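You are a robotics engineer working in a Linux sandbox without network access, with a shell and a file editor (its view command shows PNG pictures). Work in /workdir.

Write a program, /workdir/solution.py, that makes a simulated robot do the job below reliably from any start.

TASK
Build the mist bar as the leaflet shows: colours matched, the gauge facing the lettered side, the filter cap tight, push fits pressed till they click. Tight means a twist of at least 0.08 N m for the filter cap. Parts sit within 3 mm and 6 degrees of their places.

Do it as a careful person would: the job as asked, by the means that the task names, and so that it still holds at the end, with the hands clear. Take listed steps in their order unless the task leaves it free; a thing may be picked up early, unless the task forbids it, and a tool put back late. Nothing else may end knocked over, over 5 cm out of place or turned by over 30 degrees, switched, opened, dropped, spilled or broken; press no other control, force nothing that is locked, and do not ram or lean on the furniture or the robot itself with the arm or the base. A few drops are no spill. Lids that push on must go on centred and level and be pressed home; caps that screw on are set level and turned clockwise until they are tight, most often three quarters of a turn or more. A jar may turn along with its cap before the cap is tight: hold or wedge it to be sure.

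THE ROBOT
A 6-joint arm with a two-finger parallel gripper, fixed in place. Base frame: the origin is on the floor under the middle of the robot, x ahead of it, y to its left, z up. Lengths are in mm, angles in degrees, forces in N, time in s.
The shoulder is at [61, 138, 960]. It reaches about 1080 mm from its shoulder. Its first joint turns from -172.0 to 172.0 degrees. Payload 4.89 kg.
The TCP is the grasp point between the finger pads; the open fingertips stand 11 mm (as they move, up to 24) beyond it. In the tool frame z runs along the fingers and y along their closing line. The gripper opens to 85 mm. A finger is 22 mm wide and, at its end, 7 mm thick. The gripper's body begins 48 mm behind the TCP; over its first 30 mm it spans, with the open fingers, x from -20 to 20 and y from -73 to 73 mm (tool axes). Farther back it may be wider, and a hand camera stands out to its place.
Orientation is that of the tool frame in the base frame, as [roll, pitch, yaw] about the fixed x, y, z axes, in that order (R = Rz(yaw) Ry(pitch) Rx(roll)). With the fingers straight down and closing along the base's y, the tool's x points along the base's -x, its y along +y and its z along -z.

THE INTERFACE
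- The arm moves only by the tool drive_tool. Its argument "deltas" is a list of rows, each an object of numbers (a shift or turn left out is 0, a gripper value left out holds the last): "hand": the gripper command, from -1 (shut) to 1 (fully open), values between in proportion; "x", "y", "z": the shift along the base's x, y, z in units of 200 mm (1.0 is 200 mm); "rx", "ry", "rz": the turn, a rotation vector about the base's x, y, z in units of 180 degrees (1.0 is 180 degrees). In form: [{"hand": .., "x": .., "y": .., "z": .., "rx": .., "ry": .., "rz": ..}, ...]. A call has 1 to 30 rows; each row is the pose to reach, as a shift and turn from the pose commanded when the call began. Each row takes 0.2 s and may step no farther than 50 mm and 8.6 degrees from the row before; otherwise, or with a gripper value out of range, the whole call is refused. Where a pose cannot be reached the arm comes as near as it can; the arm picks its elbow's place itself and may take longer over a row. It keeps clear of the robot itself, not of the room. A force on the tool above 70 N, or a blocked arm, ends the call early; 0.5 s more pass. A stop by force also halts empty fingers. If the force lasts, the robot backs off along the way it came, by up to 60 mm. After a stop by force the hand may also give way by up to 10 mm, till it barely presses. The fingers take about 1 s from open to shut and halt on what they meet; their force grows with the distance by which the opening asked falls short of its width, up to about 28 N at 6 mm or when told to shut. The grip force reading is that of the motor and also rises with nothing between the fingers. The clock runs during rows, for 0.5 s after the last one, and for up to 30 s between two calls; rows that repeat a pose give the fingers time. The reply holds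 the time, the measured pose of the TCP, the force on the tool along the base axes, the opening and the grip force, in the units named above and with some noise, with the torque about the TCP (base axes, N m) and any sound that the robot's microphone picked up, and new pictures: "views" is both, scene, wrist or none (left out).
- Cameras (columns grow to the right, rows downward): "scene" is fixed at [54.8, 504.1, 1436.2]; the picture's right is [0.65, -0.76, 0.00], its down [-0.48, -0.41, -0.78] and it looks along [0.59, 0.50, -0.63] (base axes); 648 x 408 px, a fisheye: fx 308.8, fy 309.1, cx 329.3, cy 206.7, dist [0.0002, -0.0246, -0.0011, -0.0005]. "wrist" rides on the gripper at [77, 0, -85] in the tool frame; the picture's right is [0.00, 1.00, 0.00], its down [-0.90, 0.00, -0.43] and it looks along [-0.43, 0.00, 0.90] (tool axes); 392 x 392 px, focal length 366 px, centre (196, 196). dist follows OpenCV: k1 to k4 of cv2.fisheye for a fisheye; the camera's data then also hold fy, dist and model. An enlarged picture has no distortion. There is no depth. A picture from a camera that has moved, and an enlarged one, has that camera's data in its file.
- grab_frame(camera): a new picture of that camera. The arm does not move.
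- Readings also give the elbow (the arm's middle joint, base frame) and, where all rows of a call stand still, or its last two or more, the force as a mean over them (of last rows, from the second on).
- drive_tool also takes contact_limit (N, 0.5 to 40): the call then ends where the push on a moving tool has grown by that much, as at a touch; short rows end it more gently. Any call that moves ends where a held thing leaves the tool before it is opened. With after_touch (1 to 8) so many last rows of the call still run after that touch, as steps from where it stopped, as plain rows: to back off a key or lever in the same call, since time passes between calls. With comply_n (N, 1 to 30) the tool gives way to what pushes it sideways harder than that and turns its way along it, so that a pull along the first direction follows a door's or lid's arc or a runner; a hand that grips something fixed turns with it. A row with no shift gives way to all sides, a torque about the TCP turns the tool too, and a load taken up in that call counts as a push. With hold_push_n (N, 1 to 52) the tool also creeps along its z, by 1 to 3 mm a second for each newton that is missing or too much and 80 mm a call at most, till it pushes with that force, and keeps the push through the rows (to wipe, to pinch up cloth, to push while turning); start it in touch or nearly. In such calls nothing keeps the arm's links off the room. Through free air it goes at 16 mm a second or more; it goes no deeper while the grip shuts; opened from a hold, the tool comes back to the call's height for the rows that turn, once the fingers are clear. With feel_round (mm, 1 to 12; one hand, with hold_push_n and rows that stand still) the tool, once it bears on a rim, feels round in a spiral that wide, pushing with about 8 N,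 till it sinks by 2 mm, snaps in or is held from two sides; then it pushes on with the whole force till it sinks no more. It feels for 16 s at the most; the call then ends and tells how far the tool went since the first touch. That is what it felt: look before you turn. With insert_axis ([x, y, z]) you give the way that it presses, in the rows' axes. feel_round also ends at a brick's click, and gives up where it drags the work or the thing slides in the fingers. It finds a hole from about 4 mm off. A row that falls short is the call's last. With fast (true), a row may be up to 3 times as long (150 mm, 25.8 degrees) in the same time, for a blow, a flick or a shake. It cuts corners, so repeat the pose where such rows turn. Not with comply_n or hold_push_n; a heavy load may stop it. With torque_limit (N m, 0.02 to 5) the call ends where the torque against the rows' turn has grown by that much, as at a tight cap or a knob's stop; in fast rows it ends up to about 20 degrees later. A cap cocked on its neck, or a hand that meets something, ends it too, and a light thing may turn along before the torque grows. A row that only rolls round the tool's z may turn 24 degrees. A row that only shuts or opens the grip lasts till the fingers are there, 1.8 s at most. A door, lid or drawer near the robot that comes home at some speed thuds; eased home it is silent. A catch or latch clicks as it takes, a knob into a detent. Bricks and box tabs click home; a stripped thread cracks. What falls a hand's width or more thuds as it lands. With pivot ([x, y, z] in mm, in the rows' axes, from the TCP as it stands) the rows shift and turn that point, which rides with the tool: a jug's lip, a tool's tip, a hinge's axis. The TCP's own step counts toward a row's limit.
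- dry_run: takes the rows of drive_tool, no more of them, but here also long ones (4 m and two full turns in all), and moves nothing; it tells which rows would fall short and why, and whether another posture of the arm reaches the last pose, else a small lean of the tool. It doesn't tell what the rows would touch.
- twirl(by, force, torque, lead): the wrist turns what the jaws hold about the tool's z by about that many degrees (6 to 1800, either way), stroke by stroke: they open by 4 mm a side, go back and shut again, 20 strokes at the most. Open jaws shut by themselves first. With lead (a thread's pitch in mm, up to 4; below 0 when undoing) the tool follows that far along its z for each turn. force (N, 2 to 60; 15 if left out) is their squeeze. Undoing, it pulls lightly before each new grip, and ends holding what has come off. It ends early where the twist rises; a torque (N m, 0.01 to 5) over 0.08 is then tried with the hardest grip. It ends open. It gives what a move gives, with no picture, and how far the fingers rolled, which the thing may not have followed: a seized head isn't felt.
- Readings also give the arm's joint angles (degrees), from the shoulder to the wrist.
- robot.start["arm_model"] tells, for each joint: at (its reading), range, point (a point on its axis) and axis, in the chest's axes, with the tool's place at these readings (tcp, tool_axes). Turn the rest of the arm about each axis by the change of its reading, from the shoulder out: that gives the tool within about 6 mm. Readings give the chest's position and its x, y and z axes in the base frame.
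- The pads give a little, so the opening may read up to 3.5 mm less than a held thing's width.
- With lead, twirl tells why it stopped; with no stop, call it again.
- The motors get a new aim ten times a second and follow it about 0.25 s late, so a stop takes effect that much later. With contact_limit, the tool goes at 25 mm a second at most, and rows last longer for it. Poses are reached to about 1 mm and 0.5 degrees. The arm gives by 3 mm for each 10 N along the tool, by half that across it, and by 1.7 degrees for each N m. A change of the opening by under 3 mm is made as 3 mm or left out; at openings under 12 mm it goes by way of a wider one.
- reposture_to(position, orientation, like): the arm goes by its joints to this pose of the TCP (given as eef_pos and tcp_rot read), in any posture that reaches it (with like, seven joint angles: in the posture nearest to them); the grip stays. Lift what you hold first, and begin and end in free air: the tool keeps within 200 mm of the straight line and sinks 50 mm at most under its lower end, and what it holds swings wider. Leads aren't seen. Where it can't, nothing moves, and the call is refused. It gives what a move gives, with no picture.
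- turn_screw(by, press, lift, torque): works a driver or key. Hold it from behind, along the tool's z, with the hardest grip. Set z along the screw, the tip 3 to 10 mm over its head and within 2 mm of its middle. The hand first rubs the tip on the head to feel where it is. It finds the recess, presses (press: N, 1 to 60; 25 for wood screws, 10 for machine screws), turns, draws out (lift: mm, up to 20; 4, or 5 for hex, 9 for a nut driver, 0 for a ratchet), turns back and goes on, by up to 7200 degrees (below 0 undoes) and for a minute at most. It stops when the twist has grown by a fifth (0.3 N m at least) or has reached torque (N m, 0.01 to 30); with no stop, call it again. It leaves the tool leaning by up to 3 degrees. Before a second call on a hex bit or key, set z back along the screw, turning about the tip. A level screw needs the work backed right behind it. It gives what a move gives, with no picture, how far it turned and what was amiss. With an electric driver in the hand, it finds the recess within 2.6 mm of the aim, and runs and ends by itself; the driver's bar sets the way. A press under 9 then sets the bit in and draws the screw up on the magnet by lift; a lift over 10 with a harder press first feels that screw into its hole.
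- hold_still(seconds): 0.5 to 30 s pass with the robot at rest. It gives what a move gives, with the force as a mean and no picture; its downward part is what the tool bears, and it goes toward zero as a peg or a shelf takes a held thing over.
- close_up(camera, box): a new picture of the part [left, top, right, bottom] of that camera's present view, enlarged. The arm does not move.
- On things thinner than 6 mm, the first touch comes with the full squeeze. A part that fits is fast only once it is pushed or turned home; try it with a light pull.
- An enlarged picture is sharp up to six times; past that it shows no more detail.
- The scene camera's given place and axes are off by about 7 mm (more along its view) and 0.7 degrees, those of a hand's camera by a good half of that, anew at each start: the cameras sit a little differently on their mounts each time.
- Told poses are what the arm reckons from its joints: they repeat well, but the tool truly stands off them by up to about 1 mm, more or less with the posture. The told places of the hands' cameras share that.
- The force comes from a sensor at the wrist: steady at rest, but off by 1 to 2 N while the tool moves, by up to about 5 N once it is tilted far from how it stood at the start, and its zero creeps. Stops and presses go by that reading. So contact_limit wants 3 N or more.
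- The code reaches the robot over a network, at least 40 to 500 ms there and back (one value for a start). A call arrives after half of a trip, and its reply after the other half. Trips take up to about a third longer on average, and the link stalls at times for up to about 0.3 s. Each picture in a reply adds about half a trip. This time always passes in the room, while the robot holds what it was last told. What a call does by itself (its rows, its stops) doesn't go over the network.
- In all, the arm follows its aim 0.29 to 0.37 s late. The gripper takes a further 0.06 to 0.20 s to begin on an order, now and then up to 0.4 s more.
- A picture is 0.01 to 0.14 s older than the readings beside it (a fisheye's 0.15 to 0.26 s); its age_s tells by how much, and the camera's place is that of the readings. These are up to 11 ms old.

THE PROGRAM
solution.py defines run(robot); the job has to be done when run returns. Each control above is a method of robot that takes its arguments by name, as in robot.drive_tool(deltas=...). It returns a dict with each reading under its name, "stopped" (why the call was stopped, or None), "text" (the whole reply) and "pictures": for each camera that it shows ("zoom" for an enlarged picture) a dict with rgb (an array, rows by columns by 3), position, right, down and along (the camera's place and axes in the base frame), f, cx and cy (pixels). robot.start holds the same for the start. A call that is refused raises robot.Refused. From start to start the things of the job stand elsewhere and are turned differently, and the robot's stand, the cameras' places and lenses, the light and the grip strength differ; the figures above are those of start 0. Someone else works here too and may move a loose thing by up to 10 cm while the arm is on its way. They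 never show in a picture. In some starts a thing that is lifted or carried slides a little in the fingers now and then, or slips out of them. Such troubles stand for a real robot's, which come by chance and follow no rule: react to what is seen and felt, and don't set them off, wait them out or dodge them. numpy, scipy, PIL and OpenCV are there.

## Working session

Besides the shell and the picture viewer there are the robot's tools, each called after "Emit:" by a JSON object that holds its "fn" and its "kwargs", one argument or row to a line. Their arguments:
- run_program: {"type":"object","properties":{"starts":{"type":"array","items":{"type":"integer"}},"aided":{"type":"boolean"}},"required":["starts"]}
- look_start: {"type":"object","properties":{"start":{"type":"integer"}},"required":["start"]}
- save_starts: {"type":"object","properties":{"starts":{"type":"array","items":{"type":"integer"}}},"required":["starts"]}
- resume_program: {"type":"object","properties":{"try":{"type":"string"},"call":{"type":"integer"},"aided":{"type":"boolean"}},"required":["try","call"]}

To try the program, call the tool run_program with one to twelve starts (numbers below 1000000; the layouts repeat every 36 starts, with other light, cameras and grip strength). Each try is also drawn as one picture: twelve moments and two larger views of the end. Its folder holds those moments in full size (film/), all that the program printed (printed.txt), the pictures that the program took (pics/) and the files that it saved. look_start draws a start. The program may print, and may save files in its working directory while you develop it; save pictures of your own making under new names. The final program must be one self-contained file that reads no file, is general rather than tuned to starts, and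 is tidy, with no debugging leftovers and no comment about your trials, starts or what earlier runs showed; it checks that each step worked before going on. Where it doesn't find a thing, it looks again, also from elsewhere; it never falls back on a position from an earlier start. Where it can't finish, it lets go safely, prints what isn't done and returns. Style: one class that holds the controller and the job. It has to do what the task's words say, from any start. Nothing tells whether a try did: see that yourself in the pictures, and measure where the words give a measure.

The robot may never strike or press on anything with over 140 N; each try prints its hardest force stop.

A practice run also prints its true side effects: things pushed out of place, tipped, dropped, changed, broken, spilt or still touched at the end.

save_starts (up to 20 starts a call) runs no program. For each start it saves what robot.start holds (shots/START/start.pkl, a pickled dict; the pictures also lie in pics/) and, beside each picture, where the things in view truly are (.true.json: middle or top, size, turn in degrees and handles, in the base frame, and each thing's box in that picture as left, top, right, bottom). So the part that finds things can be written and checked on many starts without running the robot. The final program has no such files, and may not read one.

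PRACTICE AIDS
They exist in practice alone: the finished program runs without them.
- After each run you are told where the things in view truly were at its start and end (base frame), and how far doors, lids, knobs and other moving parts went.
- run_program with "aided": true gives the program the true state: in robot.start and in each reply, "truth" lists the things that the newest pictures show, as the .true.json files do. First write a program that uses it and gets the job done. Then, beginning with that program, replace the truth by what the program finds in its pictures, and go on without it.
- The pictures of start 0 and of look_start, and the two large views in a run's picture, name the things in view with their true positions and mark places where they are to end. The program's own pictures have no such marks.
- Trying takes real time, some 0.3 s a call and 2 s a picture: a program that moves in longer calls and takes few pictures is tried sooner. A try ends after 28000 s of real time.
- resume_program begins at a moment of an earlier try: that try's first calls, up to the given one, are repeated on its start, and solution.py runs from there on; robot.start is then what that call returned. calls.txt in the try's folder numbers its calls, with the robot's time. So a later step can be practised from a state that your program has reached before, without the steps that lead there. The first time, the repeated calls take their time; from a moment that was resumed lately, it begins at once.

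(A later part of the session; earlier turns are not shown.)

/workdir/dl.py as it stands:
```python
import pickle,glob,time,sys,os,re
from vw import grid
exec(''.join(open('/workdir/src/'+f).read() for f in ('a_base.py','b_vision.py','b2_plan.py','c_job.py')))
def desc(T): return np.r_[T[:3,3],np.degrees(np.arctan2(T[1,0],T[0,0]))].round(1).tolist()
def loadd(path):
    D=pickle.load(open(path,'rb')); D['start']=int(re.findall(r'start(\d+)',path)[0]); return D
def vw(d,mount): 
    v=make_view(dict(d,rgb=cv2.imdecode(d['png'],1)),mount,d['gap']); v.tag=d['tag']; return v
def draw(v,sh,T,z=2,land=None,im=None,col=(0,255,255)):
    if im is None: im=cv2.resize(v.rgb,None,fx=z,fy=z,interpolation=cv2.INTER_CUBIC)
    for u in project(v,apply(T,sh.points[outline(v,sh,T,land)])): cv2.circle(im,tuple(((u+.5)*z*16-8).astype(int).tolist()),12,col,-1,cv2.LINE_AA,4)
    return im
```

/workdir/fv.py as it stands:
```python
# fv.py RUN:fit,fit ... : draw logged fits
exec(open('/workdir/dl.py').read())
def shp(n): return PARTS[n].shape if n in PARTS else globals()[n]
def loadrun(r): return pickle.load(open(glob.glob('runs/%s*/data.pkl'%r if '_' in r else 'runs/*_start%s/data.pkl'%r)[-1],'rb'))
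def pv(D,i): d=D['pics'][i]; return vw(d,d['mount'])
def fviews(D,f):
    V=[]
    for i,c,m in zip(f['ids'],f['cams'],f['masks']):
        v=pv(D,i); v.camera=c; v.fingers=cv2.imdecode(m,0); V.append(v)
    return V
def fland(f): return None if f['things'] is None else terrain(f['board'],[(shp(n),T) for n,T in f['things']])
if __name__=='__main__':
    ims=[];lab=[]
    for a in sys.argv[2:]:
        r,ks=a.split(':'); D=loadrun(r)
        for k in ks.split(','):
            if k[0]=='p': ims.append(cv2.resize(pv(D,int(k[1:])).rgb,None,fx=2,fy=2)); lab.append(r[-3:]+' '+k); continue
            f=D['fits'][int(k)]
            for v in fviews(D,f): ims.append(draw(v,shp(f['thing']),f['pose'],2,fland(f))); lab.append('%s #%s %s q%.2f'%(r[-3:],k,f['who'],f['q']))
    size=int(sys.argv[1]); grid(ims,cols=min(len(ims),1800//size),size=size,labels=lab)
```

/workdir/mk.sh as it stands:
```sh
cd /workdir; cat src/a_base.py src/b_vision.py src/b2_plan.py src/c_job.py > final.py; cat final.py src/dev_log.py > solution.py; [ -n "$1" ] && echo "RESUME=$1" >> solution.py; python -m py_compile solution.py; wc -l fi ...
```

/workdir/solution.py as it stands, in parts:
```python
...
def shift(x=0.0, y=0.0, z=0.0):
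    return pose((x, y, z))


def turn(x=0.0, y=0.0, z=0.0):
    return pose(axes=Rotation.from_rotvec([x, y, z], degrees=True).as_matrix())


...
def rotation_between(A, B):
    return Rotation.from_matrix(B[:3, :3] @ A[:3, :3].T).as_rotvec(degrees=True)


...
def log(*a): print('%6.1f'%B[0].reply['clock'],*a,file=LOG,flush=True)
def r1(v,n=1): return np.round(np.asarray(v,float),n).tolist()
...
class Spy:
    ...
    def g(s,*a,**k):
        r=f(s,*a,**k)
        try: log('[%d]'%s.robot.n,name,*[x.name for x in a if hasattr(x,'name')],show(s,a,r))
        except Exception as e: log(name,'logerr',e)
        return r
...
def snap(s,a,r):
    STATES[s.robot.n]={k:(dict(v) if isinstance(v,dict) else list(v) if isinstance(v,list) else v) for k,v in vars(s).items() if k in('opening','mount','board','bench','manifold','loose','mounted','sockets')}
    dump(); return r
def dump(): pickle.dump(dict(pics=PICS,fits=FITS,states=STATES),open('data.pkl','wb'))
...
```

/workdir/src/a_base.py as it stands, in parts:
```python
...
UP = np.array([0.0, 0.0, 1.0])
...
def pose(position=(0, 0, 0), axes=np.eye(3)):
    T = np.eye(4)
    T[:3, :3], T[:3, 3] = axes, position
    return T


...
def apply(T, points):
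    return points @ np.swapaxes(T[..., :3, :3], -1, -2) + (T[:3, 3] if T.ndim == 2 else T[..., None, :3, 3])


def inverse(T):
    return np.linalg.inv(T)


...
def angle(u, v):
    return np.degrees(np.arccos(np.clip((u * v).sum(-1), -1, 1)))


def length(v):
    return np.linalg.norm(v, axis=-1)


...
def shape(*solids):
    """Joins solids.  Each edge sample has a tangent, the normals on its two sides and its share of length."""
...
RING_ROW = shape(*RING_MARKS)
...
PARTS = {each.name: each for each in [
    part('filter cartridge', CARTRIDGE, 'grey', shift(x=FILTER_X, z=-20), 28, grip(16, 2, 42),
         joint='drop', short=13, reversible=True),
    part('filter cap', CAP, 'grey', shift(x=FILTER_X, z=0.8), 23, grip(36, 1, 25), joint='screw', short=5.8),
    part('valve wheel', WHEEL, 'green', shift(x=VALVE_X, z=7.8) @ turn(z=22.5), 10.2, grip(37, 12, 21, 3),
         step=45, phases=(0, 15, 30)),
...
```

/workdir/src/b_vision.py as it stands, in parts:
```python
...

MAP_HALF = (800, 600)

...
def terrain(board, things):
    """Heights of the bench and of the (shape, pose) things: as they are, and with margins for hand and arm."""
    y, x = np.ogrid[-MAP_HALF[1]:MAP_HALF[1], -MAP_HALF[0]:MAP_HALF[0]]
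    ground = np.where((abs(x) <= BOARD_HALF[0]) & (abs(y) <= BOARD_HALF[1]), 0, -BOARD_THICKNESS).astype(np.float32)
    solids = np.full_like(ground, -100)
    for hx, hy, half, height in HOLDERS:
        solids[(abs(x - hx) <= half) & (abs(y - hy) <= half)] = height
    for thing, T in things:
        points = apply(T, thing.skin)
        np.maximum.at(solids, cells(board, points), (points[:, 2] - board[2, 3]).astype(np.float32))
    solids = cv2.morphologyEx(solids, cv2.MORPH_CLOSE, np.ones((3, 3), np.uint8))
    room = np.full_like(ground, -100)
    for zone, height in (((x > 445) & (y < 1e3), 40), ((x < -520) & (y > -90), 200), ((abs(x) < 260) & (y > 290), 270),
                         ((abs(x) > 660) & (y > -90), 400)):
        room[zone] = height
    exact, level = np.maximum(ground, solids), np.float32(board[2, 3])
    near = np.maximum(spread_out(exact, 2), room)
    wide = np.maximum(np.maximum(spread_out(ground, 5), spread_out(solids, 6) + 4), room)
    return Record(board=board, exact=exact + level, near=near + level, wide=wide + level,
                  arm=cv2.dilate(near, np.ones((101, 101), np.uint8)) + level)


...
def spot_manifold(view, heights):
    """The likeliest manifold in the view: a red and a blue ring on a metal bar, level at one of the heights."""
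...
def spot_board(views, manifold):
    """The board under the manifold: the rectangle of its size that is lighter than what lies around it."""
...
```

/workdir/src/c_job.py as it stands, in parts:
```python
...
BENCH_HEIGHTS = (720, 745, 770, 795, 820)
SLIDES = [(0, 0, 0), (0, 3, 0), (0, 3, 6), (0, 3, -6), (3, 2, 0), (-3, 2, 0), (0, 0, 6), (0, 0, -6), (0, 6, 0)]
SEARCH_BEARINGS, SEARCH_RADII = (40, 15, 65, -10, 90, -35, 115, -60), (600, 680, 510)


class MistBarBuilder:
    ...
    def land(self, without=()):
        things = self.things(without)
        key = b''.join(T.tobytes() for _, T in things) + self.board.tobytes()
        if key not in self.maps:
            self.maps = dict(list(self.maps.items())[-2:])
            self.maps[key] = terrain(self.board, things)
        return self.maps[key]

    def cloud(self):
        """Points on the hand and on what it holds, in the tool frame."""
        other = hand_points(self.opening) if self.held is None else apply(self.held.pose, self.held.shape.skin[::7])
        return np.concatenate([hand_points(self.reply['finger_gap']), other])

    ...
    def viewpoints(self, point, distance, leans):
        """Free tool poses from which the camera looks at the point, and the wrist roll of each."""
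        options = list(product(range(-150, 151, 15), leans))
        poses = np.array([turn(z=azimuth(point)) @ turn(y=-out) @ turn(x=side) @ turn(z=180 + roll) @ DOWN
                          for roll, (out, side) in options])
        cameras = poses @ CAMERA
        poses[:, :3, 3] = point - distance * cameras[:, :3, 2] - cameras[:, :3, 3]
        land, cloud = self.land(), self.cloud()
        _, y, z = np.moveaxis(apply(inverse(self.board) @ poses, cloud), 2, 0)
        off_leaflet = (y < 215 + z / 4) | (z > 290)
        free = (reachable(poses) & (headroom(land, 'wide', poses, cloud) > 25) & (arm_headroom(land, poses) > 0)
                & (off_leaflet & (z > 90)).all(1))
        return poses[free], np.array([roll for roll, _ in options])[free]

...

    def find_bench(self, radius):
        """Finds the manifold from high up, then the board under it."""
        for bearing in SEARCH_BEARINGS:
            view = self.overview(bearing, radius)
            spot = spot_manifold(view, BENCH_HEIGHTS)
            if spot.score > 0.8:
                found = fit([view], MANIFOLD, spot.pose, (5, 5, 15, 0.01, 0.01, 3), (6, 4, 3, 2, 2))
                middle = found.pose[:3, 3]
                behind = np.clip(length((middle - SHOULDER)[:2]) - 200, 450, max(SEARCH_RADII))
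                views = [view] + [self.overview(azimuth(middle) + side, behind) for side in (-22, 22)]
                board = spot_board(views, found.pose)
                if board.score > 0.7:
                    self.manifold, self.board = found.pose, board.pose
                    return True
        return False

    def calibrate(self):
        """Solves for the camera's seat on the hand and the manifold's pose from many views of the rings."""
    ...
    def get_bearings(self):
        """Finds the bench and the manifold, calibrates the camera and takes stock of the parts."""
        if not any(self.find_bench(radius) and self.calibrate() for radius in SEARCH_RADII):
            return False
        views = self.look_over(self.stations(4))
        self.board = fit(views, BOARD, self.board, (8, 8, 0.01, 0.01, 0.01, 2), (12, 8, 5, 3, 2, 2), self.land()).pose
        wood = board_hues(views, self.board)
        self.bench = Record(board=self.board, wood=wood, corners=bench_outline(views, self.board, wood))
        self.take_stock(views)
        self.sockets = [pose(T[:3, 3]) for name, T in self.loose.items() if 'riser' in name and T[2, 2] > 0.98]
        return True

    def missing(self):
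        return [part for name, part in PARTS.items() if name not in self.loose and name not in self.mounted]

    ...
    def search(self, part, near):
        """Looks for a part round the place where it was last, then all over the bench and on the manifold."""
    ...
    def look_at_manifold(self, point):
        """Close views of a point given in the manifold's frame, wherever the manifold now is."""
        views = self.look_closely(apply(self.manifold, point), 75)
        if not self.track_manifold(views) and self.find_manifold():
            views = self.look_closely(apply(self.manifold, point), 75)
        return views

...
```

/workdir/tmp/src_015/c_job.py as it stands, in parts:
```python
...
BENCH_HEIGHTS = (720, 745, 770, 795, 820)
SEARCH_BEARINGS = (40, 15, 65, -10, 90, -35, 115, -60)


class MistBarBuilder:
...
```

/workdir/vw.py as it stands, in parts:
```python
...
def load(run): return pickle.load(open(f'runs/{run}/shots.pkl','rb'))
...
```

```bash
cd /workdir; cat > t27.py <<'EOF'
from fv import *
from multiprocessing import Pool
cv2.setNumThreads(1)
def one(d):
    try: D=pickle.load(open(d+'/data.pkl','rb')); S=D['states'][min(D['states'])]
    except Exception: return None
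    F=[f for f in D['fits'] if f['who']=='find_bench']
    if not F: return None
    i=F[0]['ids'][0]; V=[vw(D['pics'][k],np.eye(4)) for k in (i,i+1,i+2)]
    s=spot_manifold(V[0],BENCH_HEIGHTS); b=spot_board(V,F[0]['pose'])
    G={}
    for f in D['fits']:
        if f['who']=='seen_at_seat': G.setdefault((f['clock'],f['thing']),[]).append(f['q'])
    seat=sorted((round(float(max(q)),2),k[1][:1]+k[1].split()[-1][:3]) for k,q in G.items())[:2]
    return d[5:8]+'_'+d[-3:],i,'m%.2f b%.2f'%(s.score,b.score),np.round(apply(inverse(S['board']),b.pose[:3,3])).astype(int).tolist() if S['board'] is not None else None,seat
if __name__=='__main__':
    R=[r for r in Pool(2).map(one,sorted(glob.glob('runs/01[459]_*')+glob.glob('runs/02*_*'))) if r]
    for r in R: print(*r,end=' | ')
EOF
python t27.py 2>&1 | tr -d "',()" | cut -c1-3500
```

```text
014_149 0 m1.03 b0.98 [2 0 -7] [0.48 ggau 0.56 fcar] | 014_152 0 m1.20 b0.94 [-5 -3 -4] [0.16 ggau 0.58 fcar] | 014_158 0 m1.10 b0.94 [0 2 -5] [0.43 ggau 0.62 rris] | 015_180 0 m1.29 b1.00 [4 4 -2] [0.2 rris 0.6 fcar] | 015_181 0 m1.11 b0.95 [-2 -1 2] [0.58 bris 0.58 bris] | 015_182 0 m1.11 b0.97 [0 1 -1] [0.16 bris 0.59 fcap] | 015_184 0 m1.32 b0.99 [3 -5 1] [0.65 fcap 0.67 rnoz] | 015_185 0 m1.05 b0.98 [0 2 3] [0.59 fcap 0.63 rnoz] | 015_186 0 m1.09 b0.99 [3 -4 0] [0.14 rnoz 0.57 ggau] | 015_187 0 m1.20 b0.98 [4 3 -6] [0.64 fcap 0.72 rris] | 015_190 0 m1.26 b0.97 [-1 6 -6] [0.1 bris 0.43 fcar] | 015_202 0 m0.93 b0.95 [2 5 -4] [0.61 fcap 0.65 rris] | 015_210 0 m1.17 b0.92 [-1 -5 0] [0.07 ggau 0.16 yris] | 019_225 0 m1.11 b0.96 [5 -4 -4] [0.6 fcap 0.72 rnoz] | 019_227 0 m0.95 b0.98 [-4 0 2] [0.57 rris 0.59 rnoz] | 019_228 0 m1.12 b0.99 [-5 3 -5] [0.6 fcap 0.64 rnoz] | 019_229 0 m1.07 b0.96 [1 1 -10] [0.56 fcar 0.6 fcap] | 019_231 0 m1.20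 b0.90 [-1 -4 4] [0.63 fcar 0.65 fcap] | 019_232 0 m1.12 b0.96 [-3 0 -7] [0.61 fcap 0.7 bris] | 019_233 0 m1.15 b0.97 [-2 -1 0] [0.65 fcap 0.69 fcar] | 019_234 0 m1.35 b0.97 [-1 6 -1] [0.54 ggau 0.55 yris] | 019_235 0 m1.06 b0.94 [0 1 -8] [0.64 fcap 0.68 rnoz] | 019_236 0 m1.29 b0.99 [0 6 -13] [0.62 rnoz 0.63 fcap] | 020_237 0 m1.29 b0.96 [-6 4 -3] [0.62 fcap 0.67 fcar] | 020_239 0 m1.33 b0.78 [-3 8 -10] [0.67 fcap 0.67 rris] | 020_240 0 m1.05 b0.97 [-4 4 -3] [0.59 fcap 0.7 rnoz] | 020_241 0 m1.11 b0.98 [0 4 -5] [] | 020_242 0 m1.05 b0.94 [3 2 -3] [0.64 fcap 0.75 fcar] | 020_243 0 m1.10 b0.93 [-2 0 -8] [0.62 fcap 0.7 fcar] | 020_244 0 m1.23 b0.99 [6 -4 2] [0.63 fcap 0.64 fcar] | 020_245 0 m1.24 b0.99 [0 3 -3] [0.61 rnoz 0.62 fcap] | 020_247 0 m1.29 b0.93 [6 2 2] [0.62 fcap 0.65 rnoz] | 020_248 0 m1.17 b0.98 [6 3 8] [0.61 fcar 0.63 fcap] | 021_249 0 m1.32 b0.98 [2 6 4] [0.58 fcar 0.58 rnoz] | 021_250 0 m1.10 b0.97 [-2 -1 -3] [0.56 rnoz 0.61 fcap] | 021_251 0 m1.11 b0.94 [-7 2 -4] [0.61 rris 0.64 fcar] | 021_252 0 m0.96 b0.99 [2 7 -2] [0.65 fcap 0.67 ggau] | 021_253 0 m1.13 b0.99 [3 3 -3] [0.53 rris 0.55 yris] | 021_255 0 m0.83 b0.82 [-2 -7 -8] [0.64 fcap 0.65 fcar] | 021_258 0 m1.12 b0.99 [4 -2 5] [0.61 fcap 0.72 rnoz] | 021_259 0 m1.20 b0.98 [-6 4 0] [0.61 fcap 0.61 rnoz] | 021_266 0 m1.11 b0.96 [0 0 0] [] | 021_277 0 m1.11 b0.98 [3 -4 2] [0.62 fcap 0.72 fcar] | 
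```

```bash
cd /workdir && python fv.py 290 021_start255:p0,p1,p2 020_start239:p0,p1,p2 015_start202:p0 019_start227:p0 021_start252:p0 015_start185:p0 014_start149:p0 020_start240:p0
```

```text
(no output)
```

View /workdir/tmp/a.png

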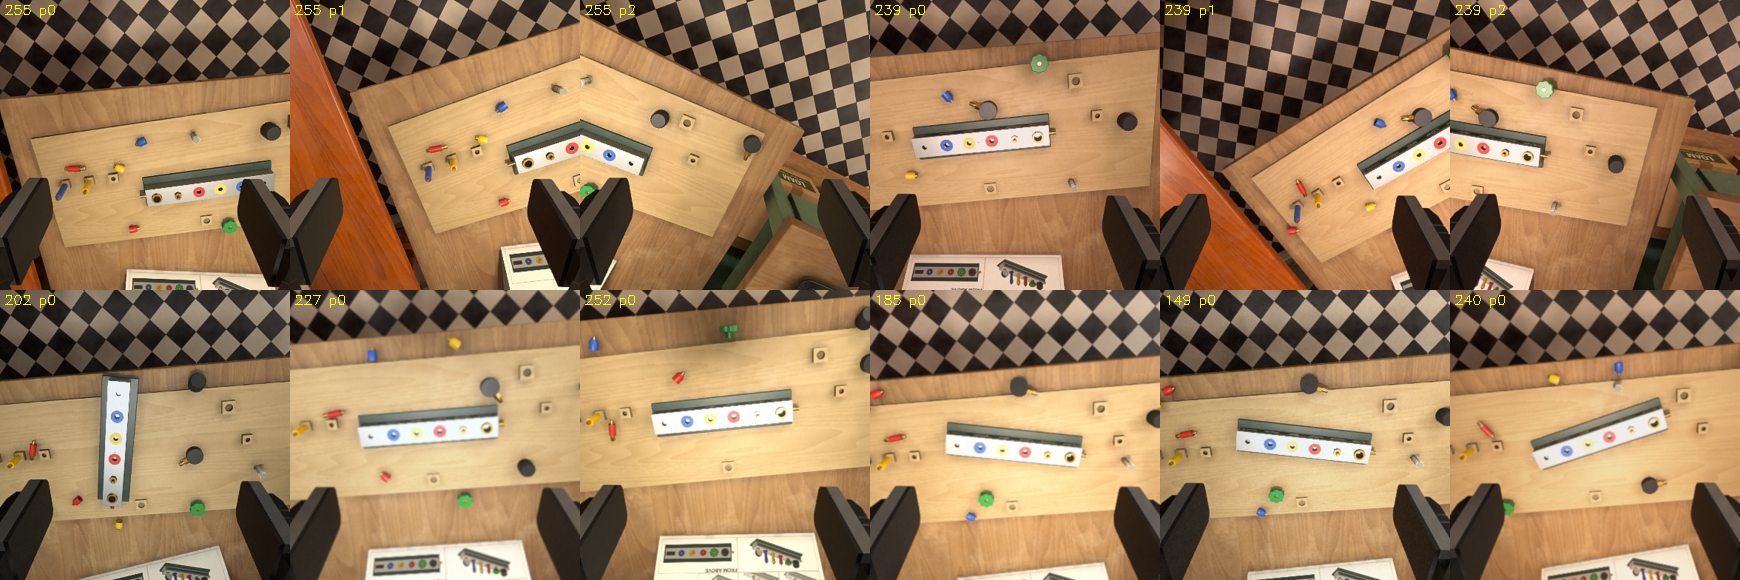

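```bash
cd /workdir && python - <<'EOF'
def sub(path, old, new):
    s=open(path).read(); assert s.count(old)==1,(path,old,s.count(old)); open(path,'w').write(s.replace(old,new))
J='src/c_job.py'
sub(J,'''    def find_bench(self, radius):
        """Finds the manifold from high up, then the board under it."""''','''    def find_bench(self, radius, standard):
        """Finds the manifold from high up, then the board under it."""''')
sub(J,"if spot.score > 0.8:","if spot.score > standard:")
sub(J,"if board.score > 0.7:","if board.score > standard - 0.1:")
sub(J,"any(self.find_bench(radius) and self.calibrate() for radius in SEARCH_RADII)","any(self.find_bench(*sweep) and self.calibrate() for sweep in SWEEPS)")
sub(J,"SEARCH_BEARINGS, SEARCH_RADII = (40, 15, 65, -10, 90, -35, 115, -60), (600, 680, 510)\n",
"""BEARINGS = (40, 15, 65, -10, 90, -35, 115, -60)
SWEEPS = ((600, 0.8), (680, 0.7), (510, 0.6))  # how far out the camera goes, and how good a match must be
""")
sub(J,"for bearing in SEARCH_BEARINGS:","for bearing in BEARINGS:")
sub(J,"450, max(SEARCH_RADII))","450, 680)")
EOF
cat > src/dev_look.py <<'EOF'

TRUTH=[]
_ga=Spy.__getattr__
def _ga2(s,n):
    c=_ga(s,n)
    def call(**k):
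        r=c(**k)
        if r.get('truth'): TRUTH.append(r['truth'])
        return r
    return call
Spy.__getattr__=_ga2
def run(robot):
    b=B[0]=MistBarBuilder(Spy(robot))
    try:
        ok=b.get_bearings(); out=['ok' if ok else 'FAIL','t%d'%b.reply['clock'],'missing',[p.name for p in b.missing()]]
        pickle.dump(TRUTH,open('truth.pkl','wb'))
        for p in b.missing(): out.append(b.search(p,None))
        snap(b,None,None)
        M=b.manifold.copy(); g=np.random.default_rng(int(robot.start['eef_pos'][0]*10+b.reply['clock']*7))
        b.manifold=shift(*g.uniform(-60,60,2))@M@turn(z=g.uniform(-20,20)); b.look_at_manifold(np.array([g.choice([-125,0,125]),0,10.]))
        out+=['refind',r1((b.manifold-M)[:3,3]),r1(rotation_between(M,b.manifold)[2])]
        print(*out)
    except Exception: traceback.print_exc(); log(traceback.format_exc())
    log('end cpu 0'); dump()
EOF
sh mk.sh; cat src/dev_look.py >> solution.py; python -m py_compile solution.py; cat shots/0/pics/*wrist*.true.json 2>/dev/null | head -c 700; ls shots/0 shots/0/pics
```

```text
1485 final.py
{"time_s": 0.0, "things": [{"name": "mist bar manifold", "centre": [592.0, 446.0, 760.0], "size": [321.0, 80.0, 56.0], "yaw": -43.0, "tilt": 0, "foot_top_z": [732.0, 788.0], "box": [326, 175, 392, 267]}, {"name": "filter cartridge", "centre": [194.0, 571.0, 728.0], "size": [16.0, 16.0, 44.0], "yaw": -41.0, "tilt": 90, "foot_top_z": [717.0, 739.0]}, {"name": "riser pipe", "centre": [790.0, 276.0, 739.0], "size": [15.0, 15.0, 51.0], "yaw": -54.0, "tilt": 90, "foot_top_z": [731.0, 748.0], "box": [283, 280, 305, 306]}, {"name": "mist nozzle", "centre": [593.0, 320.0, 741.0], "size": [19.0, 19.0, 26.0], "yaw": -97.0, "tilt": 90, "foot_top_z": [730.0, 752.0], "box": [338, 157, 358, 180]}, {"name":shots/0:
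pics
start.pkl

shots/0/pics:
000_scene.json
000_scene.png
000_scene.true.json
000_wrist.json
000_wrist.png
000_wrist.true.json
```

Emit:
{"fn": "run_program", "kwargs": {
  "starts": [1008,1010,1013,1014,1017,1019,1021,1027,1030,1032,1038,1041],
  "aided": true
}}

```text
start 1008: the program ran to its end; ended at 462 s after 101 calls; force stops 0; side effects: none; picture: runs/022_start1008/film.png
truly, at the start (base frame, mm): mist bar manifold middle [592.0, 446.0, 760.0], turned -43.0 degrees; filter cartridge middle [194.0, 571.0, 728.0], turned -41.0 degrees; riser pipe middle [790.0, 276.0, 739.0], turned -54.0 degrees; mist nozzle middle [593.0, 320.0, 741.0], turned -97.0 degrees; riser pipe middle [779.0, 235.0, 763.0], turned -43.0 degrees; mist nozzle middle [916.0, 184.0, 729.0], turned -88.0 degrees; riser pipe middle [822.0, 194.0, 769.0], turned -43.0 degrees; mist nozzle middle [656.0, 141.0, 730.0], turned 119.0 degrees; filter cap middle [261.0, 532.0, 742.0], turned 116.0 degrees; valve wheel middle [456.0, 342.0, 738.0], turned 133.0 degrees; pressure gauge middle [302.0, 601.0, 741.0], turned 122.0 degrees; mist bar board middle [603.0, 450.0, 732.0], turned -43.0 degrees
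truly, at the end (base frame, mm): mist bar manifold middle [592.0, 446.0, 760.0], turned -43.0 degrees; filter cartridge middle [194.0, 571.0, 728.0], turned -41.0 degrees; riser pipe middle [790.0, 276.0, 739.0], turned -54.0 degrees; mist nozzle middle [593.0, 320.0, 741.0], turned -97.0 degrees; riser pipe middle [779.0, 235.0, 763.0], turned -43.0 degrees; mist nozzle middle [916.0, 184.0, 729.0], turned -88.0 degrees; riser pipe middle [822.0, 194.0, 769.0], turned -43.0 degrees; mist nozzle middle [656.0, 141.0, 730.0], turned 119.0 degrees; filter cap middle [261.0, 532.0, 742.0], turned 116.0 degrees; valve wheel middle [456.0, 342.0, 738.0], turned 133.0 degrees; pressure gauge middle [302.0, 601.0, 741.0], turned 122.0 degrees; mist bar board middle [603.0, 450.0, 732.0], turned -43.0 degrees
ok t418 missing [] refind [-0.6, -0.4, 0.0] 0.0

start 1010: the program did not end by itself; ended at 286 s after 76 calls; force stops 0; side effects: none; picture: runs/022_start1010/film.png
truly, at the start (base frame, mm): mist bar manifold middle [521.0, 494.0, 760.0], turned -45.0 degrees; filter cartridge middle [252.0, 516.0, 742.0], turned -33.0 degrees; riser pipe middle [698.0, 237.0, 739.0], turned 134.0 degrees; mist nozzle middle [808.0, 318.0, 741.0], turned 69.0 degrees; riser pipe middle [702.0, 278.0, 763.0], turned -45.0 degrees; mist nozzle middle [747.0, 190.0, 741.0], turned -58.0 degrees; riser pipe middle [745.0, 236.0, 769.0], turned -45.0 degrees; mist nozzle middle [613.0, 506.0, 741.0], turned 168.0 degrees; filter cap middle [296.0, 636.0, 747.0], turned 41.0 degrees; valve wheel middle [519.0, 615.0, 743.0], turned 174.0 degrees; pressure gauge middle [488.0, 423.0, 741.0], turned -2.0 degrees; mist bar board middle [532.0, 497.0,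 732.0], turned -45.0 degrees
truly, at the end (base frame, mm): mist bar manifold middle [521.0, 494.0, 760.0], turned -45.0 degrees; filter cartridge middle [252.0, 516.0, 742.0], turned -33.0 degrees; riser pipe middle [698.0, 237.0, 739.0], turned 134.0 degrees; mist nozzle middle [808.0, 318.0, 741.0], turned 69.0 degrees; riser pipe middle [702.0, 278.0, 763.0], turned -45.0 degrees; mist nozzle middle [747.0, 190.0, 741.0], turned -58.0 degrees; riser pipe middle [745.0, 236.0, 769.0], turned -45.0 degrees; mist nozzle middle [613.0, 506.0, 741.0], turned 168.0 degrees; filter cap middle [296.0, 636.0, 747.0], turned 41.0 degrees; valve wheel middle [519.0, 615.0, 743.0], turned 174.0 degrees; pressure gauge middle [488.0, 423.0, 741.0], turned -2.0 degrees; mist bar board middle [532.0, 497.0, 732.0], turned -45.0 degrees

start 1013: the program ran to its end; ended at 405 s after 103 calls; force stops 0; side effects: none; picture: runs/022_start1013/film.png
truly, at the start (base frame, mm): mist bar manifold middle [594.0, 453.0, 760.0], turned -56.0 degrees; filter cartridge middle [457.0, 672.0, 754.0], turned -42.0 degrees; riser pipe middle [758.0, 228.0, 739.0], turned -128.0 degrees; mist nozzle middle [697.0, 144.0, 729.0], turned -117.0 degrees; riser pipe middle [809.0, 245.0, 763.0], turned -45.0 degrees; mist nozzle middle [746.0, 143.0, 742.0], turned -87.0 degrees; riser pipe middle [851.0, 203.0, 769.0], turned -45.0 degrees; mist nozzle middle [816.0, 493.0, 741.0], turned -169.0 degrees; filter cap middle [343.0, 647.0, 747.0], turned 145.0 degrees; valve wheel middle [748.0, 486.0, 743.0], turned -137.0 degrees; pressure gauge middle [483.0, 381.0, 737.0], turned 19.0 degrees
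truly, at the end (base frame, mm): mist bar manifold middle [594.0, 453.0, 760.0], turned -56.0 degrees; filter cartridge middle [457.0, 672.0, 754.0], turned -42.0 degrees; riser pipe middle [758.0, 228.0, 739.0], turned -128.0 degrees; mist nozzle middle [697.0, 144.0, 729.0], turned -117.0 degrees; riser pipe middle [809.0, 245.0, 763.0], turned -45.0 degrees; mist nozzle middle [746.0, 143.0, 742.0], turned -87.0 degrees; riser pipe middle [851.0, 203.0, 769.0], turned -45.0 degrees; mist nozzle middle [816.0, 493.0, 741.0], turned -169.0 degrees; filter cap middle [343.0, 647.0, 747.0], turned 145.0 degrees; valve wheel middle [748.0, 486.0, 743.0], turned -137.0 degrees; pressure gauge middle [483.0, 381.0, 737.0], turned 19.0 degrees; mist bar board middle [640.0, 465.0, 732.0], turned -45.0 degrees
ok t359 missing [] refind [0.6, 0.3, -1.1] 0.0

start 1014: the program ran to its end; ended at 414 s after 101 calls; force stops 0; side effects: none; picture: runs/022_start1014/film.png
truly, at the start (base frame, mm): mist bar manifold middle [583.0, 423.0, 760.0], turned -45.0 degrees; filter cartridge middle [470.0, 587.0, 754.0], turned -158.0 degrees; riser pipe middle [805.0, 232.0, 739.0], turned -143.0 degrees; mist nozzle middle [636.0, 126.0, 729.0], turned -131.0 degrees; riser pipe middle [762.0, 206.0, 763.0], turned -45.0 degrees; mist nozzle middle [848.0, 292.0, 742.0], turned 115.0 degrees; riser pipe middle [805.0, 163.0, 769.0], turned -45.0 degrees; mist nozzle middle [785.0, 122.0, 742.0], turned 111.0 degrees; filter cap middle [596.0, 568.0, 747.0], turned 54.0 degrees; valve wheel middle [521.0, 352.0, 743.0], turned -82.0 degrees; pressure gauge middle [373.0, 428.0, 741.0], turned 110.0 degrees
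truly, at the end (base frame, mm): mist bar manifold middle [583.0, 423.0, 760.0], turned -45.0 degrees; filter cartridge middle [470.0, 587.0, 754.0], turned -158.0 degrees; riser pipe middle [805.0, 232.0, 739.0], turned -143.0 degrees; mist nozzle middle [636.0, 126.0, 729.0], turned -131.0 degrees; mist nozzle middle [848.0, 292.0, 742.0], turned 115.0 degrees; mist nozzle middle [785.0, 122.0, 742.0], turned 111.0 degrees; filter cap middle [596.0, 568.0, 747.0], turned 54.0 degrees; valve wheel middle [521.0, 352.0, 743.0], turned -82.0 degrees; pressure gauge middle [373.0, 428.0, 741.0], turned 110.0 degrees; mist bar board middle [594.0, 426.0, 732.0], turned -45.0 degrees
ok t355 missing [] refind [-0.1, -0.2, 0.0] 0.0

start 1017: the program ran to its end; ended at 432 s after 104 calls; force stops 0; side effects: none; picture: runs/022_start1017/film.png
truly, at the start (base frame, mm): mist bar manifold middle [644.0, 439.0, 760.0], turned 139.0 degrees; filter cartridge middle [739.0, 615.0, 754.0], turned -141.0 degrees; riser pipe middle [857.0, 267.0, 739.0], turned -104.0 degrees; mist nozzle middle [940.0, 280.0, 741.0], turned 41.0 degrees; riser pipe middle [851.0, 222.0, 763.0], turned -46.0 degrees; mist nozzle middle [645.0, 293.0, 741.0], turned 53.0 degrees; riser pipe middle [892.0, 179.0, 769.0], turned -46.0 degrees; mist nozzle middle [820.0, 300.0, 741.0], turned -137.0 degrees; filter cap middle [644.0, 611.0, 747.0], turned 158.0 degrees; valve wheel middle [530.0, 385.0, 743.0], turned 11.0 degrees; pressure gauge middle [571.0, 685.0, 741.0], turned 151.0 degrees
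truly, at the end (base frame, mm): mist bar manifold middle [644.0, 439.0, 760.0], turned 139.0 degrees; filter cartridge middle [739.0, 615.0, 754.0], turned -141.0 degrees; riser pipe middle [857.0, 267.0, 739.0], turned -104.0 degrees; riser pipe middle [851.0, 222.0, 763.0], turned -46.0 degrees; mist nozzle middle [645.0, 293.0, 741.0], turned 53.0 degrees; riser pipe middle [892.0, 179.0, 769.0], turned -46.0 degrees; mist nozzle middle [820.0, 300.0, 741.0], turned -137.0 degrees; filter cap middle [644.0, 611.0, 747.0], turned 158.0 degrees; valve wheel middle [530.0, 385.0, 743.0], turned 11.0 degrees; pressure gauge middle [571.0, 685.0, 741.0], turned 151.0 degrees; mist bar board middle [687.0, 446.0, 732.0], turned -46.0 degrees; mist bar leaflet middle [976.0, 725.0, 853.0], turned -36.0 degrees
ok t390 missing [] refind [0.2, 0.3, -0.3] 0.0

start 1019: the program ran to its end; ended at 454 s after 104 calls; force stops 0; side effects: none; picture: runs/022_start1019/film.png
truly, at the start (base frame, mm): mist bar manifold middle [627.0, 459.0, 760.0], turned -45.0 degrees; filter cartridge middle [349.0, 645.0, 754.0], turned 74.0 degrees; riser pipe middle [743.0, 275.0, 739.0], turned -44.0 degrees; mist nozzle middle [795.0, 453.0, 741.0], turned -97.0 degrees; riser pipe middle [808.0, 243.0, 763.0], turned -45.0 degrees; mist nozzle middle [459.0, 378.0, 729.0], turned -81.0 degrees; riser pipe middle [851.0, 200.0, 769.0], turned -45.0 degrees; mist nozzle middle [585.0, 263.0, 729.0], turned -139.0 degrees; filter cap middle [558.0, 692.0, 747.0], turned 11.0 degrees; valve wheel middle [723.0, 649.0, 731.0], turned 162.0 degrees; pressure gauge middle [479.0, 506.0, 741.0], turned -9.0 degrees
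truly, at the end (base frame, mm): mist bar manifold middle [627.0, 459.0, 760.0], turned -45.0 degrees; filter cartridge middle [349.0, 645.0, 754.0], turned 74.0 degrees; riser pipe middle [743.0, 275.0, 739.0], turned -44.0 degrees; mist nozzle middle [795.0, 453.0, 741.0], turned -97.0 degrees; riser pipe middle [808.0, 243.0, 763.0], turned -45.0 degrees; mist nozzle middle [459.0, 378.0, 729.0], turned -81.0 degrees; riser pipe middle [851.0, 200.0, 769.0], turned -45.0 degrees; mist nozzle middle [585.0, 263.0, 729.0], turned -139.0 degrees; filter cap middle [558.0, 692.0, 747.0], turned 11.0 degrees; valve wheel middle [723.0, 649.0, 731.0], turned 162.0 degrees; pressure gauge middle [479.0, 506.0, 741.0], turned -9.0 degrees; mist bar board middle [638.0, 462.0, 732.0], turned -45.0 degrees; mist bar leaflet middle [937.0, 777.0, 853.0], turned -45.0 degrees
truly, parts that move: saucers drawer slides from 0 (shut) to 270 (open) mm: 0 at the start, 0 to 0 on the way, 0 at the end
ok t400 missing [] refind [-0.0, -0.1, -0.3] -0.0

start 1021: the program ran to its end; ended at 458 s after 110 calls; force stops 0; side effects: none; picture: runs/022_start1021/film.png
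truly, at the start (base frame, mm): mist bar manifold middle [543.0, 538.0, 760.0], turned -42.0 degrees; filter cartridge middle [394.0, 716.0, 754.0], turned -96.0 degrees; riser pipe middle [728.0, 269.0, 739.0], turned -60.0 degrees; mist nozzle middle [847.0, 355.0, 741.0], turned 95.0 degrees; riser pipe middle [737.0, 333.0, 763.0], turned -42.0 degrees; mist nozzle middle [783.0, 165.0, 729.0], turned 134.0 degrees; riser pipe middle [782.0, 293.0, 769.0], turned -42.0 degrees; mist nozzle middle [499.0, 428.0, 741.0], turned 55.0 degrees; filter cap middle [259.0, 615.0, 747.0], turned 137.0 degrees; valve wheel middle [524.0, 758.0, 743.0], turned -106.0 degrees; pressure gauge middle [598.0, 588.0, 741.0], turned -164.0 degrees
truly, at the end (base frame, mm): mist bar manifold middle [543.0, 538.0, 760.0], turned -42.0 degrees; filter cartridge middle [394.0, 716.0, 754.0], turned -96.0 degrees; riser pipe middle [728.0, 269.0, 739.0], turned -60.0 degrees; riser pipe middle [737.0, 333.0, 763.0], turned -42.0 degrees; mist nozzle middle [783.0, 165.0, 729.0], turned 134.0 degrees; riser pipe middle [782.0, 293.0, 769.0], turned -42.0 degrees; mist nozzle middle [499.0, 428.0, 741.0], turned 55.0 degrees; filter cap middle [259.0, 615.0, 747.0], turned 137.0 degrees; valve wheel middle [524.0, 758.0, 743.0], turned -106.0 degrees; pressure gauge middle [598.0, 588.0, 741.0], turned -164.0 degrees; mist bar board middle [554.0, 542.0, 732.0], turned -42.0 degrees; mist bar leaflet middle [854.0, 768.0, 853.0], turned -56.0 degrees
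ok t414 missing [] refind [-0.2, -0.3, 0.0] 0.0

start 1027: the program ran to its end; ended at 438 s after 104 calls; force stops 0; side effects: none; picture: runs/022_start1027/film.png
truly, at the start (base frame, mm): mist bar manifold middle [705.0, 495.0, 760.0], turned -48.0 degrees; filter cartridge middle [462.0, 546.0, 754.0], turned -12.0 degrees; riser pipe middle [841.0, 293.0, 739.0], turned 24.0 degrees; mist nozzle middle [856.0, 122.0, 741.0], turned -26.0 degrees; riser pipe middle [874.0, 270.0, 763.0], turned -48.0 degrees; mist nozzle middle [683.0, 233.0, 729.0], turned 122.0 degrees; riser pipe middle [914.0, 226.0, 769.0], turned -48.0 degrees; mist nozzle middle [750.0, 335.0, 741.0], turned 74.0 degrees; filter cap middle [357.0, 542.0, 735.0], turned 57.0 degrees; valve wheel middle [768.0, 595.0, 743.0], turned -10.0 degrees; pressure gauge middle [573.0, 758.0, 741.0], turned 14.0 degrees
truly, at the end (base frame, mm): mist bar manifold middle [705.0, 495.0, 760.0], turned -48.0 degrees; filter cartridge middle [462.0, 546.0, 754.0], turned -12.0 degrees; riser pipe middle [841.0, 293.0, 739.0], turned 24.0 degrees; mist nozzle middle [856.0, 122.0, 741.0], turned -26.0 degrees; riser pipe middle [874.0, 270.0, 763.0], turned -48.0 degrees; mist nozzle middle [683.0, 233.0, 729.0], turned 122.0 degrees; riser pipe middle [914.0, 226.0, 769.0], turned -48.0 degrees; mist nozzle middle [750.0, 335.0, 741.0], turned 74.0 degrees; filter cap middle [357.0, 542.0, 735.0], turned 57.0 degrees; valve wheel middle [768.0, 595.0, 743.0], turned -10.0 degrees; pressure gauge middle [573.0, 758.0, 741.0], turned 14.0 degrees; mist bar board middle [716.0, 498.0, 732.0], turned -48.0 degrees; mist bar leaflet middle [1012.0, 766.0, 853.0],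 turned -58.0 degrees
ok t394 missing [] refind [-0.4, -0.2, 0.4] 0.0

start 1030: the program ran to its end; ended at 435 s after 103 calls; force stops 0; side effects: none; picture: runs/022_start1030/film.png
truly, at the start (base frame, mm): mist bar manifold middle [639.0, 401.0, 760.0], turned -145.0 degrees; filter cartridge middle [465.0, 696.0, 754.0], turned -158.0 degrees; riser pipe middle [775.0, 257.0, 739.0], turned -39.0 degrees; mist nozzle middle [822.0, 417.0, 741.0], turned -60.0 degrees; riser pipe middle [808.0, 243.0, 763.0], turned -45.0 degrees; mist nozzle middle [818.0, 548.0, 729.0], turned 32.0 degrees; riser pipe middle [851.0, 200.0, 769.0], turned -45.0 degrees; mist nozzle middle [900.0, 380.0, 741.0], turned -115.0 degrees; filter cap middle [411.0, 441.0, 742.0], turned 172.0 degrees; valve wheel middle [638.0, 661.0, 743.0], turned -76.0 degrees; pressure gauge middle [549.0, 553.0, 741.0], turned -104.0 degrees; mist bar board middle [638.0, 462.0, 732.0], turned -45.0 degrees
truly, at the end (base frame, mm): mist bar manifold middle [639.0, 401.0, 760.0], turned -145.0 degrees; filter cartridge middle [465.0, 696.0, 754.0], turned -158.0 degrees; riser pipe middle [775.0, 257.0, 739.0], turned -39.0 degrees; mist nozzle middle [822.0, 417.0, 741.0], turned -60.0 degrees; mist nozzle middle [818.0, 548.0, 729.0], turned 32.0 degrees; mist nozzle middle [900.0, 380.0, 741.0], turned -115.0 degrees; filter cap middle [411.0, 441.0, 742.0], turned 172.0 degrees; valve wheel middle [638.0, 661.0, 743.0], turned -76.0 degrees; pressure gauge middle [549.0, 553.0, 741.0], turned -104.0 degrees; mist bar board middle [638.0, 462.0, 732.0], turned -45.0 degrees
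ok t381 missing [] refind [-0.1, -0.2, 0.7] -0.0

start 1032: the program did not end by itself; ended at 152 s after 52 calls; force stops 0; side effects: none; picture: runs/022_start1032/film.png
truly, at the start (base frame, mm): mist bar manifold middle [626.0, 488.0, 760.0], turned -31.0 degrees; filter cartridge middle [517.0, 442.0, 754.0], turned -151.0 degrees; riser pipe middle [783.0, 279.0, 739.0], turned -143.0 degrees; riser pipe middle [844.0, 278.0, 763.0], turned -45.0 degrees; mist nozzle middle [595.0, 328.0, 729.0], turned -161.0 degrees; riser pipe middle [886.0, 236.0, 769.0], turned -45.0 degrees; mist nozzle middle [489.0, 424.0, 729.0], turned 45.0 degrees; filter cap middle [288.0, 620.0, 738.0], turned 145.0 degrees; valve wheel middle [926.0, 429.0, 743.0], turned 143.0 degrees; pressure gauge middle [641.0, 672.0, 741.0], turned 52.0 degrees
truly, at the end (base frame, mm): mist bar manifold middle [626.0, 488.0, 760.0], turned -31.0 degrees; filter cartridge middle [517.0, 442.0, 754.0], turned -151.0 degrees; riser pipe middle [783.0, 279.0, 739.0], turned -143.0 degrees; mist nozzle middle [932.0, 176.0, 729.0], turned 52.0 degrees; riser pipe middle [844.0, 278.0, 763.0], turned -45.0 degrees; mist nozzle middle [595.0, 328.0, 729.0], turned -161.0 degrees; riser pipe middle [886.0, 236.0, 769.0], turned -45.0 degrees; mist nozzle middle [489.0, 424.0, 729.0], turned 45.0 degrees; filter cap middle [288.0, 620.0, 738.0], turned 145.0 degrees; valve wheel middle [926.0, 429.0, 743.0], turned 143.0 degrees; pressure gauge middle [641.0, 672.0, 741.0], turned 52.0 degrees; mist bar board middle [674.0, 497.0, 732.0], turned -45.0 degrees; plant guide card middle [1100.0, -216.0, 829.0], turned -113.0 degrees

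start 1038: the program ran to its end; ended at 399 s after 105 calls; force stops 0; side effects: none; picture: runs/022_start1038/film.png
truly, at the start (base frame, mm): mist bar manifold middle [666.0, 572.0, 760.0], turned 20.0 degrees; filter cartridge middle [450.0, 512.0, 754.0], turned -1.0 degrees; riser pipe middle [768.0, 304.0, 739.0], turned 109.0 degrees; mist nozzle middle [698.0, 370.0, 741.0], turned 54.0 degrees; riser pipe middle [773.0, 349.0, 763.0], turned -45.0 degrees; mist nozzle middle [409.0, 487.0, 729.0], turned 1.0 degrees; riser pipe middle [815.0, 306.0, 769.0], turned -45.0 degrees; mist nozzle middle [730.0, 166.0, 729.0], turned 10.0 degrees; filter cap middle [518.0, 729.0, 747.0], turned -29.0 degrees; valve wheel middle [536.0, 393.0, 736.0], turned 143.0 degrees; pressure gauge middle [417.0, 603.0, 741.0], turned -104.0 degrees; mist bar board middle [603.0, 568.0, 732.0], turned -45.0 degrees
truly, at the end (base frame, mm): mist bar manifold middle [666.0, 572.0, 760.0], turned 20.0 degrees; filter cartridge middle [450.0, 512.0, 754.0], turned -1.0 degrees; riser pipe middle [768.0, 304.0, 739.0], turned 109.0 degrees; mist nozzle middle [698.0, 370.0, 741.0], turned 54.0 degrees; riser pipe middle [773.0, 349.0, 763.0], turned -45.0 degrees; mist nozzle middle [409.0, 487.0, 729.0], turned 1.0 degrees; riser pipe middle [815.0, 306.0, 769.0], turned -45.0 degrees; mist nozzle middle [730.0, 166.0, 729.0], turned 10.0 degrees; filter cap middle [518.0, 729.0, 747.0], turned -29.0 degrees; valve wheel middle [536.0, 393.0, 736.0], turned 143.0 degrees; pressure gauge middle [417.0, 603.0, 741.0], turned -104.0 degrees; mist bar board middle [603.0, 568.0, 732.0], turned -45.0 degrees
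ok t342 missing [] refind [0.0, 0.2, -0.5] -0.0

start 1041: the program ran to its end; ended at 443 s after 105 calls; force stops 0; side effects: none; picture: runs/022_start1041/film.png
truly, at the start (base frame, mm): mist bar manifold middle [635.0, 537.0, 760.0], turned -45.0 degrees; filter cartridge middle [407.0, 648.0, 754.0], turned 61.0 degrees; riser pipe middle [774.0, 364.0, 757.0], turned -45.0 degrees; mist nozzle middle [749.0, 532.0, 741.0], turned -93.0 degrees; riser pipe middle [816.0, 321.0, 763.0], turned -45.0 degrees; mist nozzle middle [731.0, 571.0, 741.0], turned -114.0 degrees; riser pipe middle [859.0, 279.0, 769.0], turned -45.0 degrees; mist nozzle middle [621.0, 388.0, 741.0], turned -143.0 degrees; filter cap middle [468.0, 467.0, 741.0], turned -115.0 degrees; valve wheel middle [839.0, 517.0, 743.0], turned 98.0 degrees; pressure gauge middle [476.0, 686.0, 741.0], turned -12.0 degrees; mist bar board middle [646.0, 540.0, 732.0], turned -45.0 degrees
truly, at the end (base frame, mm): mist bar manifold middle [635.0, 537.0, 760.0], turned -45.0 degrees; filter cartridge middle [407.0, 648.0, 754.0], turned 61.0 degrees; riser pipe middle [774.0, 364.0, 757.0], turned -45.0 degrees; mist nozzle middle [749.0, 532.0, 741.0], turned -93.0 degrees; riser pipe middle [816.0, 321.0, 763.0], turned -45.0 degrees; mist nozzle middle [731.0, 571.0, 741.0], turned -114.0 degrees; riser pipe middle [859.0, 279.0, 769.0], turned -45.0 degrees; mist nozzle middle [621.0, 388.0, 741.0], turned -143.0 degrees; filter cap middle [468.0, 467.0, 741.0], turned -115.0 degrees; valve wheel middle [839.0, 517.0, 743.0], turned 98.0 degrees; pressure gauge middle [476.0, 686.0, 741.0], turned -12.0 degrees; mist bar board middle [646.0, 540.0, 732.0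], turned -45.0 degrees; mist bar leaflet middle [919.0, 869.0, 853.0], turned -43.0 degrees
ok t395 missing [] refind [-0.2, -0.2, 0.1] -0.0
```

```bash
cd /workdir; for s in 1010 1032; do cat runs/022_start$s/printed.txt | tail -3; tail -2 runs/022_start$s/log.txt | cut -c1-150; tail -2 runs/022_start$s/calls.txt | cut -c1-150; done; cat /sys/fs/cgroup/memory.max /sys/fs/cgroup/memory.peak /sys/fs/cgroup/memory.events 2>/dev/null; free -m; cat > t28.py <<'EOF'
from fv import *
import json
for d in sorted(glob.glob('runs/%s_*'%sys.argv[1])):
    try: D=pickle.load(open(d+'/data.pkl','rb')); S=D['states'][max(D['states'])]; TR=pickle.load(open(d+'/truth.pkl','rb'))
    except Exception: continue
    th=[t for tr in TR for t in (tr if isinstance(tr,list) else tr['things'])]
    C=np.array([t['centre'] for t in th]); out=[]
    for n,T in S['loose'].items():
        c=apply(T,PARTS[n].shape.centre); k=length(C-c).argmin(); e=length(C[k]-c); tilt=angle(T[:3,2],UP); dt=abs(th[k].get('tilt',0)-tilt)
        if n=='filter cartridge': dt=min(dt,abs(th[k].get('tilt',0)-180+tilt))
        if e>1.8 or dt>6 or th[k]['name'].split()[-1] not in n+' pipe': out.append((n,th[k]['name'],round(e,1),round(dt)))
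    Q=[float(m) for m in re.findall(r'fit#\d+ calibrate RING_ROW q([\d.]+)',open(d+'/log.txt').read())]
    print(d[-4:],len(S['loose']),Q,len(re.findall(r'rec filter cap|rec \w+ riser|rec valve',open(d+'/log.txt').read())),out)
EOF
python t28.py 022 2>&1 | cut -c1-220
```

```text
 285.7   rec red riser q0.87 c0.80 m1039 [698.5, 236.8, 739.6] tilt 89 pics [32, 33]
 285.7   rec red nozzle q0.25 c0.38 m160 [700.8, 235.5, 744.9] tilt 94 pics [32, 33]
75 285.7 s drive_tool
76 286.2 s close_up
 125.0   rec yellow nozzle q0.83 c0.96 m918 [594.2, 327.8, 729.9] tilt 91 pics [20, 21]
 144.4   rec valve wheel q0.89 c0.75 m2018 [925.4, 429.6, 744.0] tilt 0 pics [22, 23]
51 144.6 s close_up
52 151.4 s drive_tool
               total        used        free      shared  buff/cache   available
Mem:            3984         348        3489          13         369        3635
Swap:              0           0           0
1008 10 [0.8] 10 [('valve wheel', 'valve wheel', np.float64(2.2), 0)]
1013 10 [0.66] 10 []
1014 10 [0.88] 10 []
1017 10 [0.89] 10 []
1019 10 [0.87] 10 []
1021 10 [0.88] 11 []
1027 10 [0.9] 10 [('valve wheel', 'valve wheel', np.float64(1.9), 0)]
1030 10 [0.85] 10 []
1038 10 [0.86] 10 []
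1041 10 [0.84] 10 [('valve wheel', 'valve wheel', np.float64(2.0), 0), ('yellow riser', 'riser pipe', np.float64(1.8), 0)]
```

```bash
cd /workdir && python - <<'EOF'
def sub(path, old, new):
    s=open(path).read(); assert s.count(old)==1,(path,old,s.count(old)); open(path,'w').write(s.replace(old,new))
V,J='src/b_vision.py','src/c_job.py'
sub(V,"MAP_HALF = (800, 600)","MAP_HALF = (680, 360)")
sub(V,"(((x > 445) & (y < 1e3), 40),","(((x > 445) & np.isfinite(y), 40),")
sub(J,"        land, cloud = self.land(), self.cloud()\n        _, y, z","        land, cloud = self.land(), self.cloud()[::3]\n        _, y, z")
sub(J,"[-2:])\n","[-1:])\n")
EOF
sed -n '/^def terrain/,/^def headroom/p' src/b_vision.py; sh mk.sh; python t29.py 2>&1 | tail -13 | cut -c1-150
```

```text
def terrain(board, things):
    """Heights of the bench and of the (shape, pose) things: as they are, and with margins for hand and arm."""
    y, x = np.ogrid[-MAP_HALF[1]:MAP_HALF[1], -MAP_HALF[0]:MAP_HALF[0]]
    ground = np.where((abs(x) <= BOARD_HALF[0]) & (abs(y) <= BOARD_HALF[1]), 0, -BOARD_THICKNESS).astype(np.float32)
    solids = np.full_like(ground, -100)
    for hx, hy, half, height in HOLDERS:
        solids[(abs(x - hx) <= half) & (abs(y - hy) <= half)] = height
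    for thing, T in things:
        points = apply(T, thing.skin)
        np.maximum.at(solids, cells(board, points), (points[:, 2] - board[2, 3]).astype(np.float32))
    solids = cv2.morphologyEx(solids, cv2.MORPH_CLOSE, np.ones((3, 3), np.uint8))
    room = np.full_like(ground, -100)
    for zone, height in (((x > 445) & np.isfinite(y), 40), ((x < -520) & (y > -90), 200), ((abs(x) < 260) & (y > 290), 270),
                         ((abs(x) > 660) & (y > -90), 400)):
        room[zone] = height
    exact, level = np.maximum(ground, solids), np.float32(board[2, 3])
    near = np.maximum(spread_out(exact, 2), room)
    wide = np.maximum(np.maximum(spread_out(ground, 5), spread_out(solids, 6) + 4), room)
    return Record(board=board, exact=exact + level, near=near + level, wide=wide + level,
                  arm=cv2.dilate(near, np.ones((101, 101), np.uint8)) + level)


def headroom(land, layer, T, points):
1485 final.py
land peak 38 kept 14 rss 181 0.1s
lookouts peak 41 kept 14 rss 205 0.2s
views peak 47 kept 43 rss 226 0.1s
blobs peak 49 kept 14 rss 257 1.6s
outline peak 17 kept 0 rss 240 1.5s
spotm peak 26 kept 0 rss 229 1.5s
spotb peak 18 kept 0 rss 246 1.9s
fitboard peak 0 kept 0 rss 229 0.1s
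rec peak 24 kept 0 rss 250 2.9s
plan gauge peak 53 kept 0 rss 239 0.7s
plan red nozzle peak 53 kept 0 rss 239 2.5s
plan filter cap peak 53 kept 0 rss 239 2.4s
max 283
```

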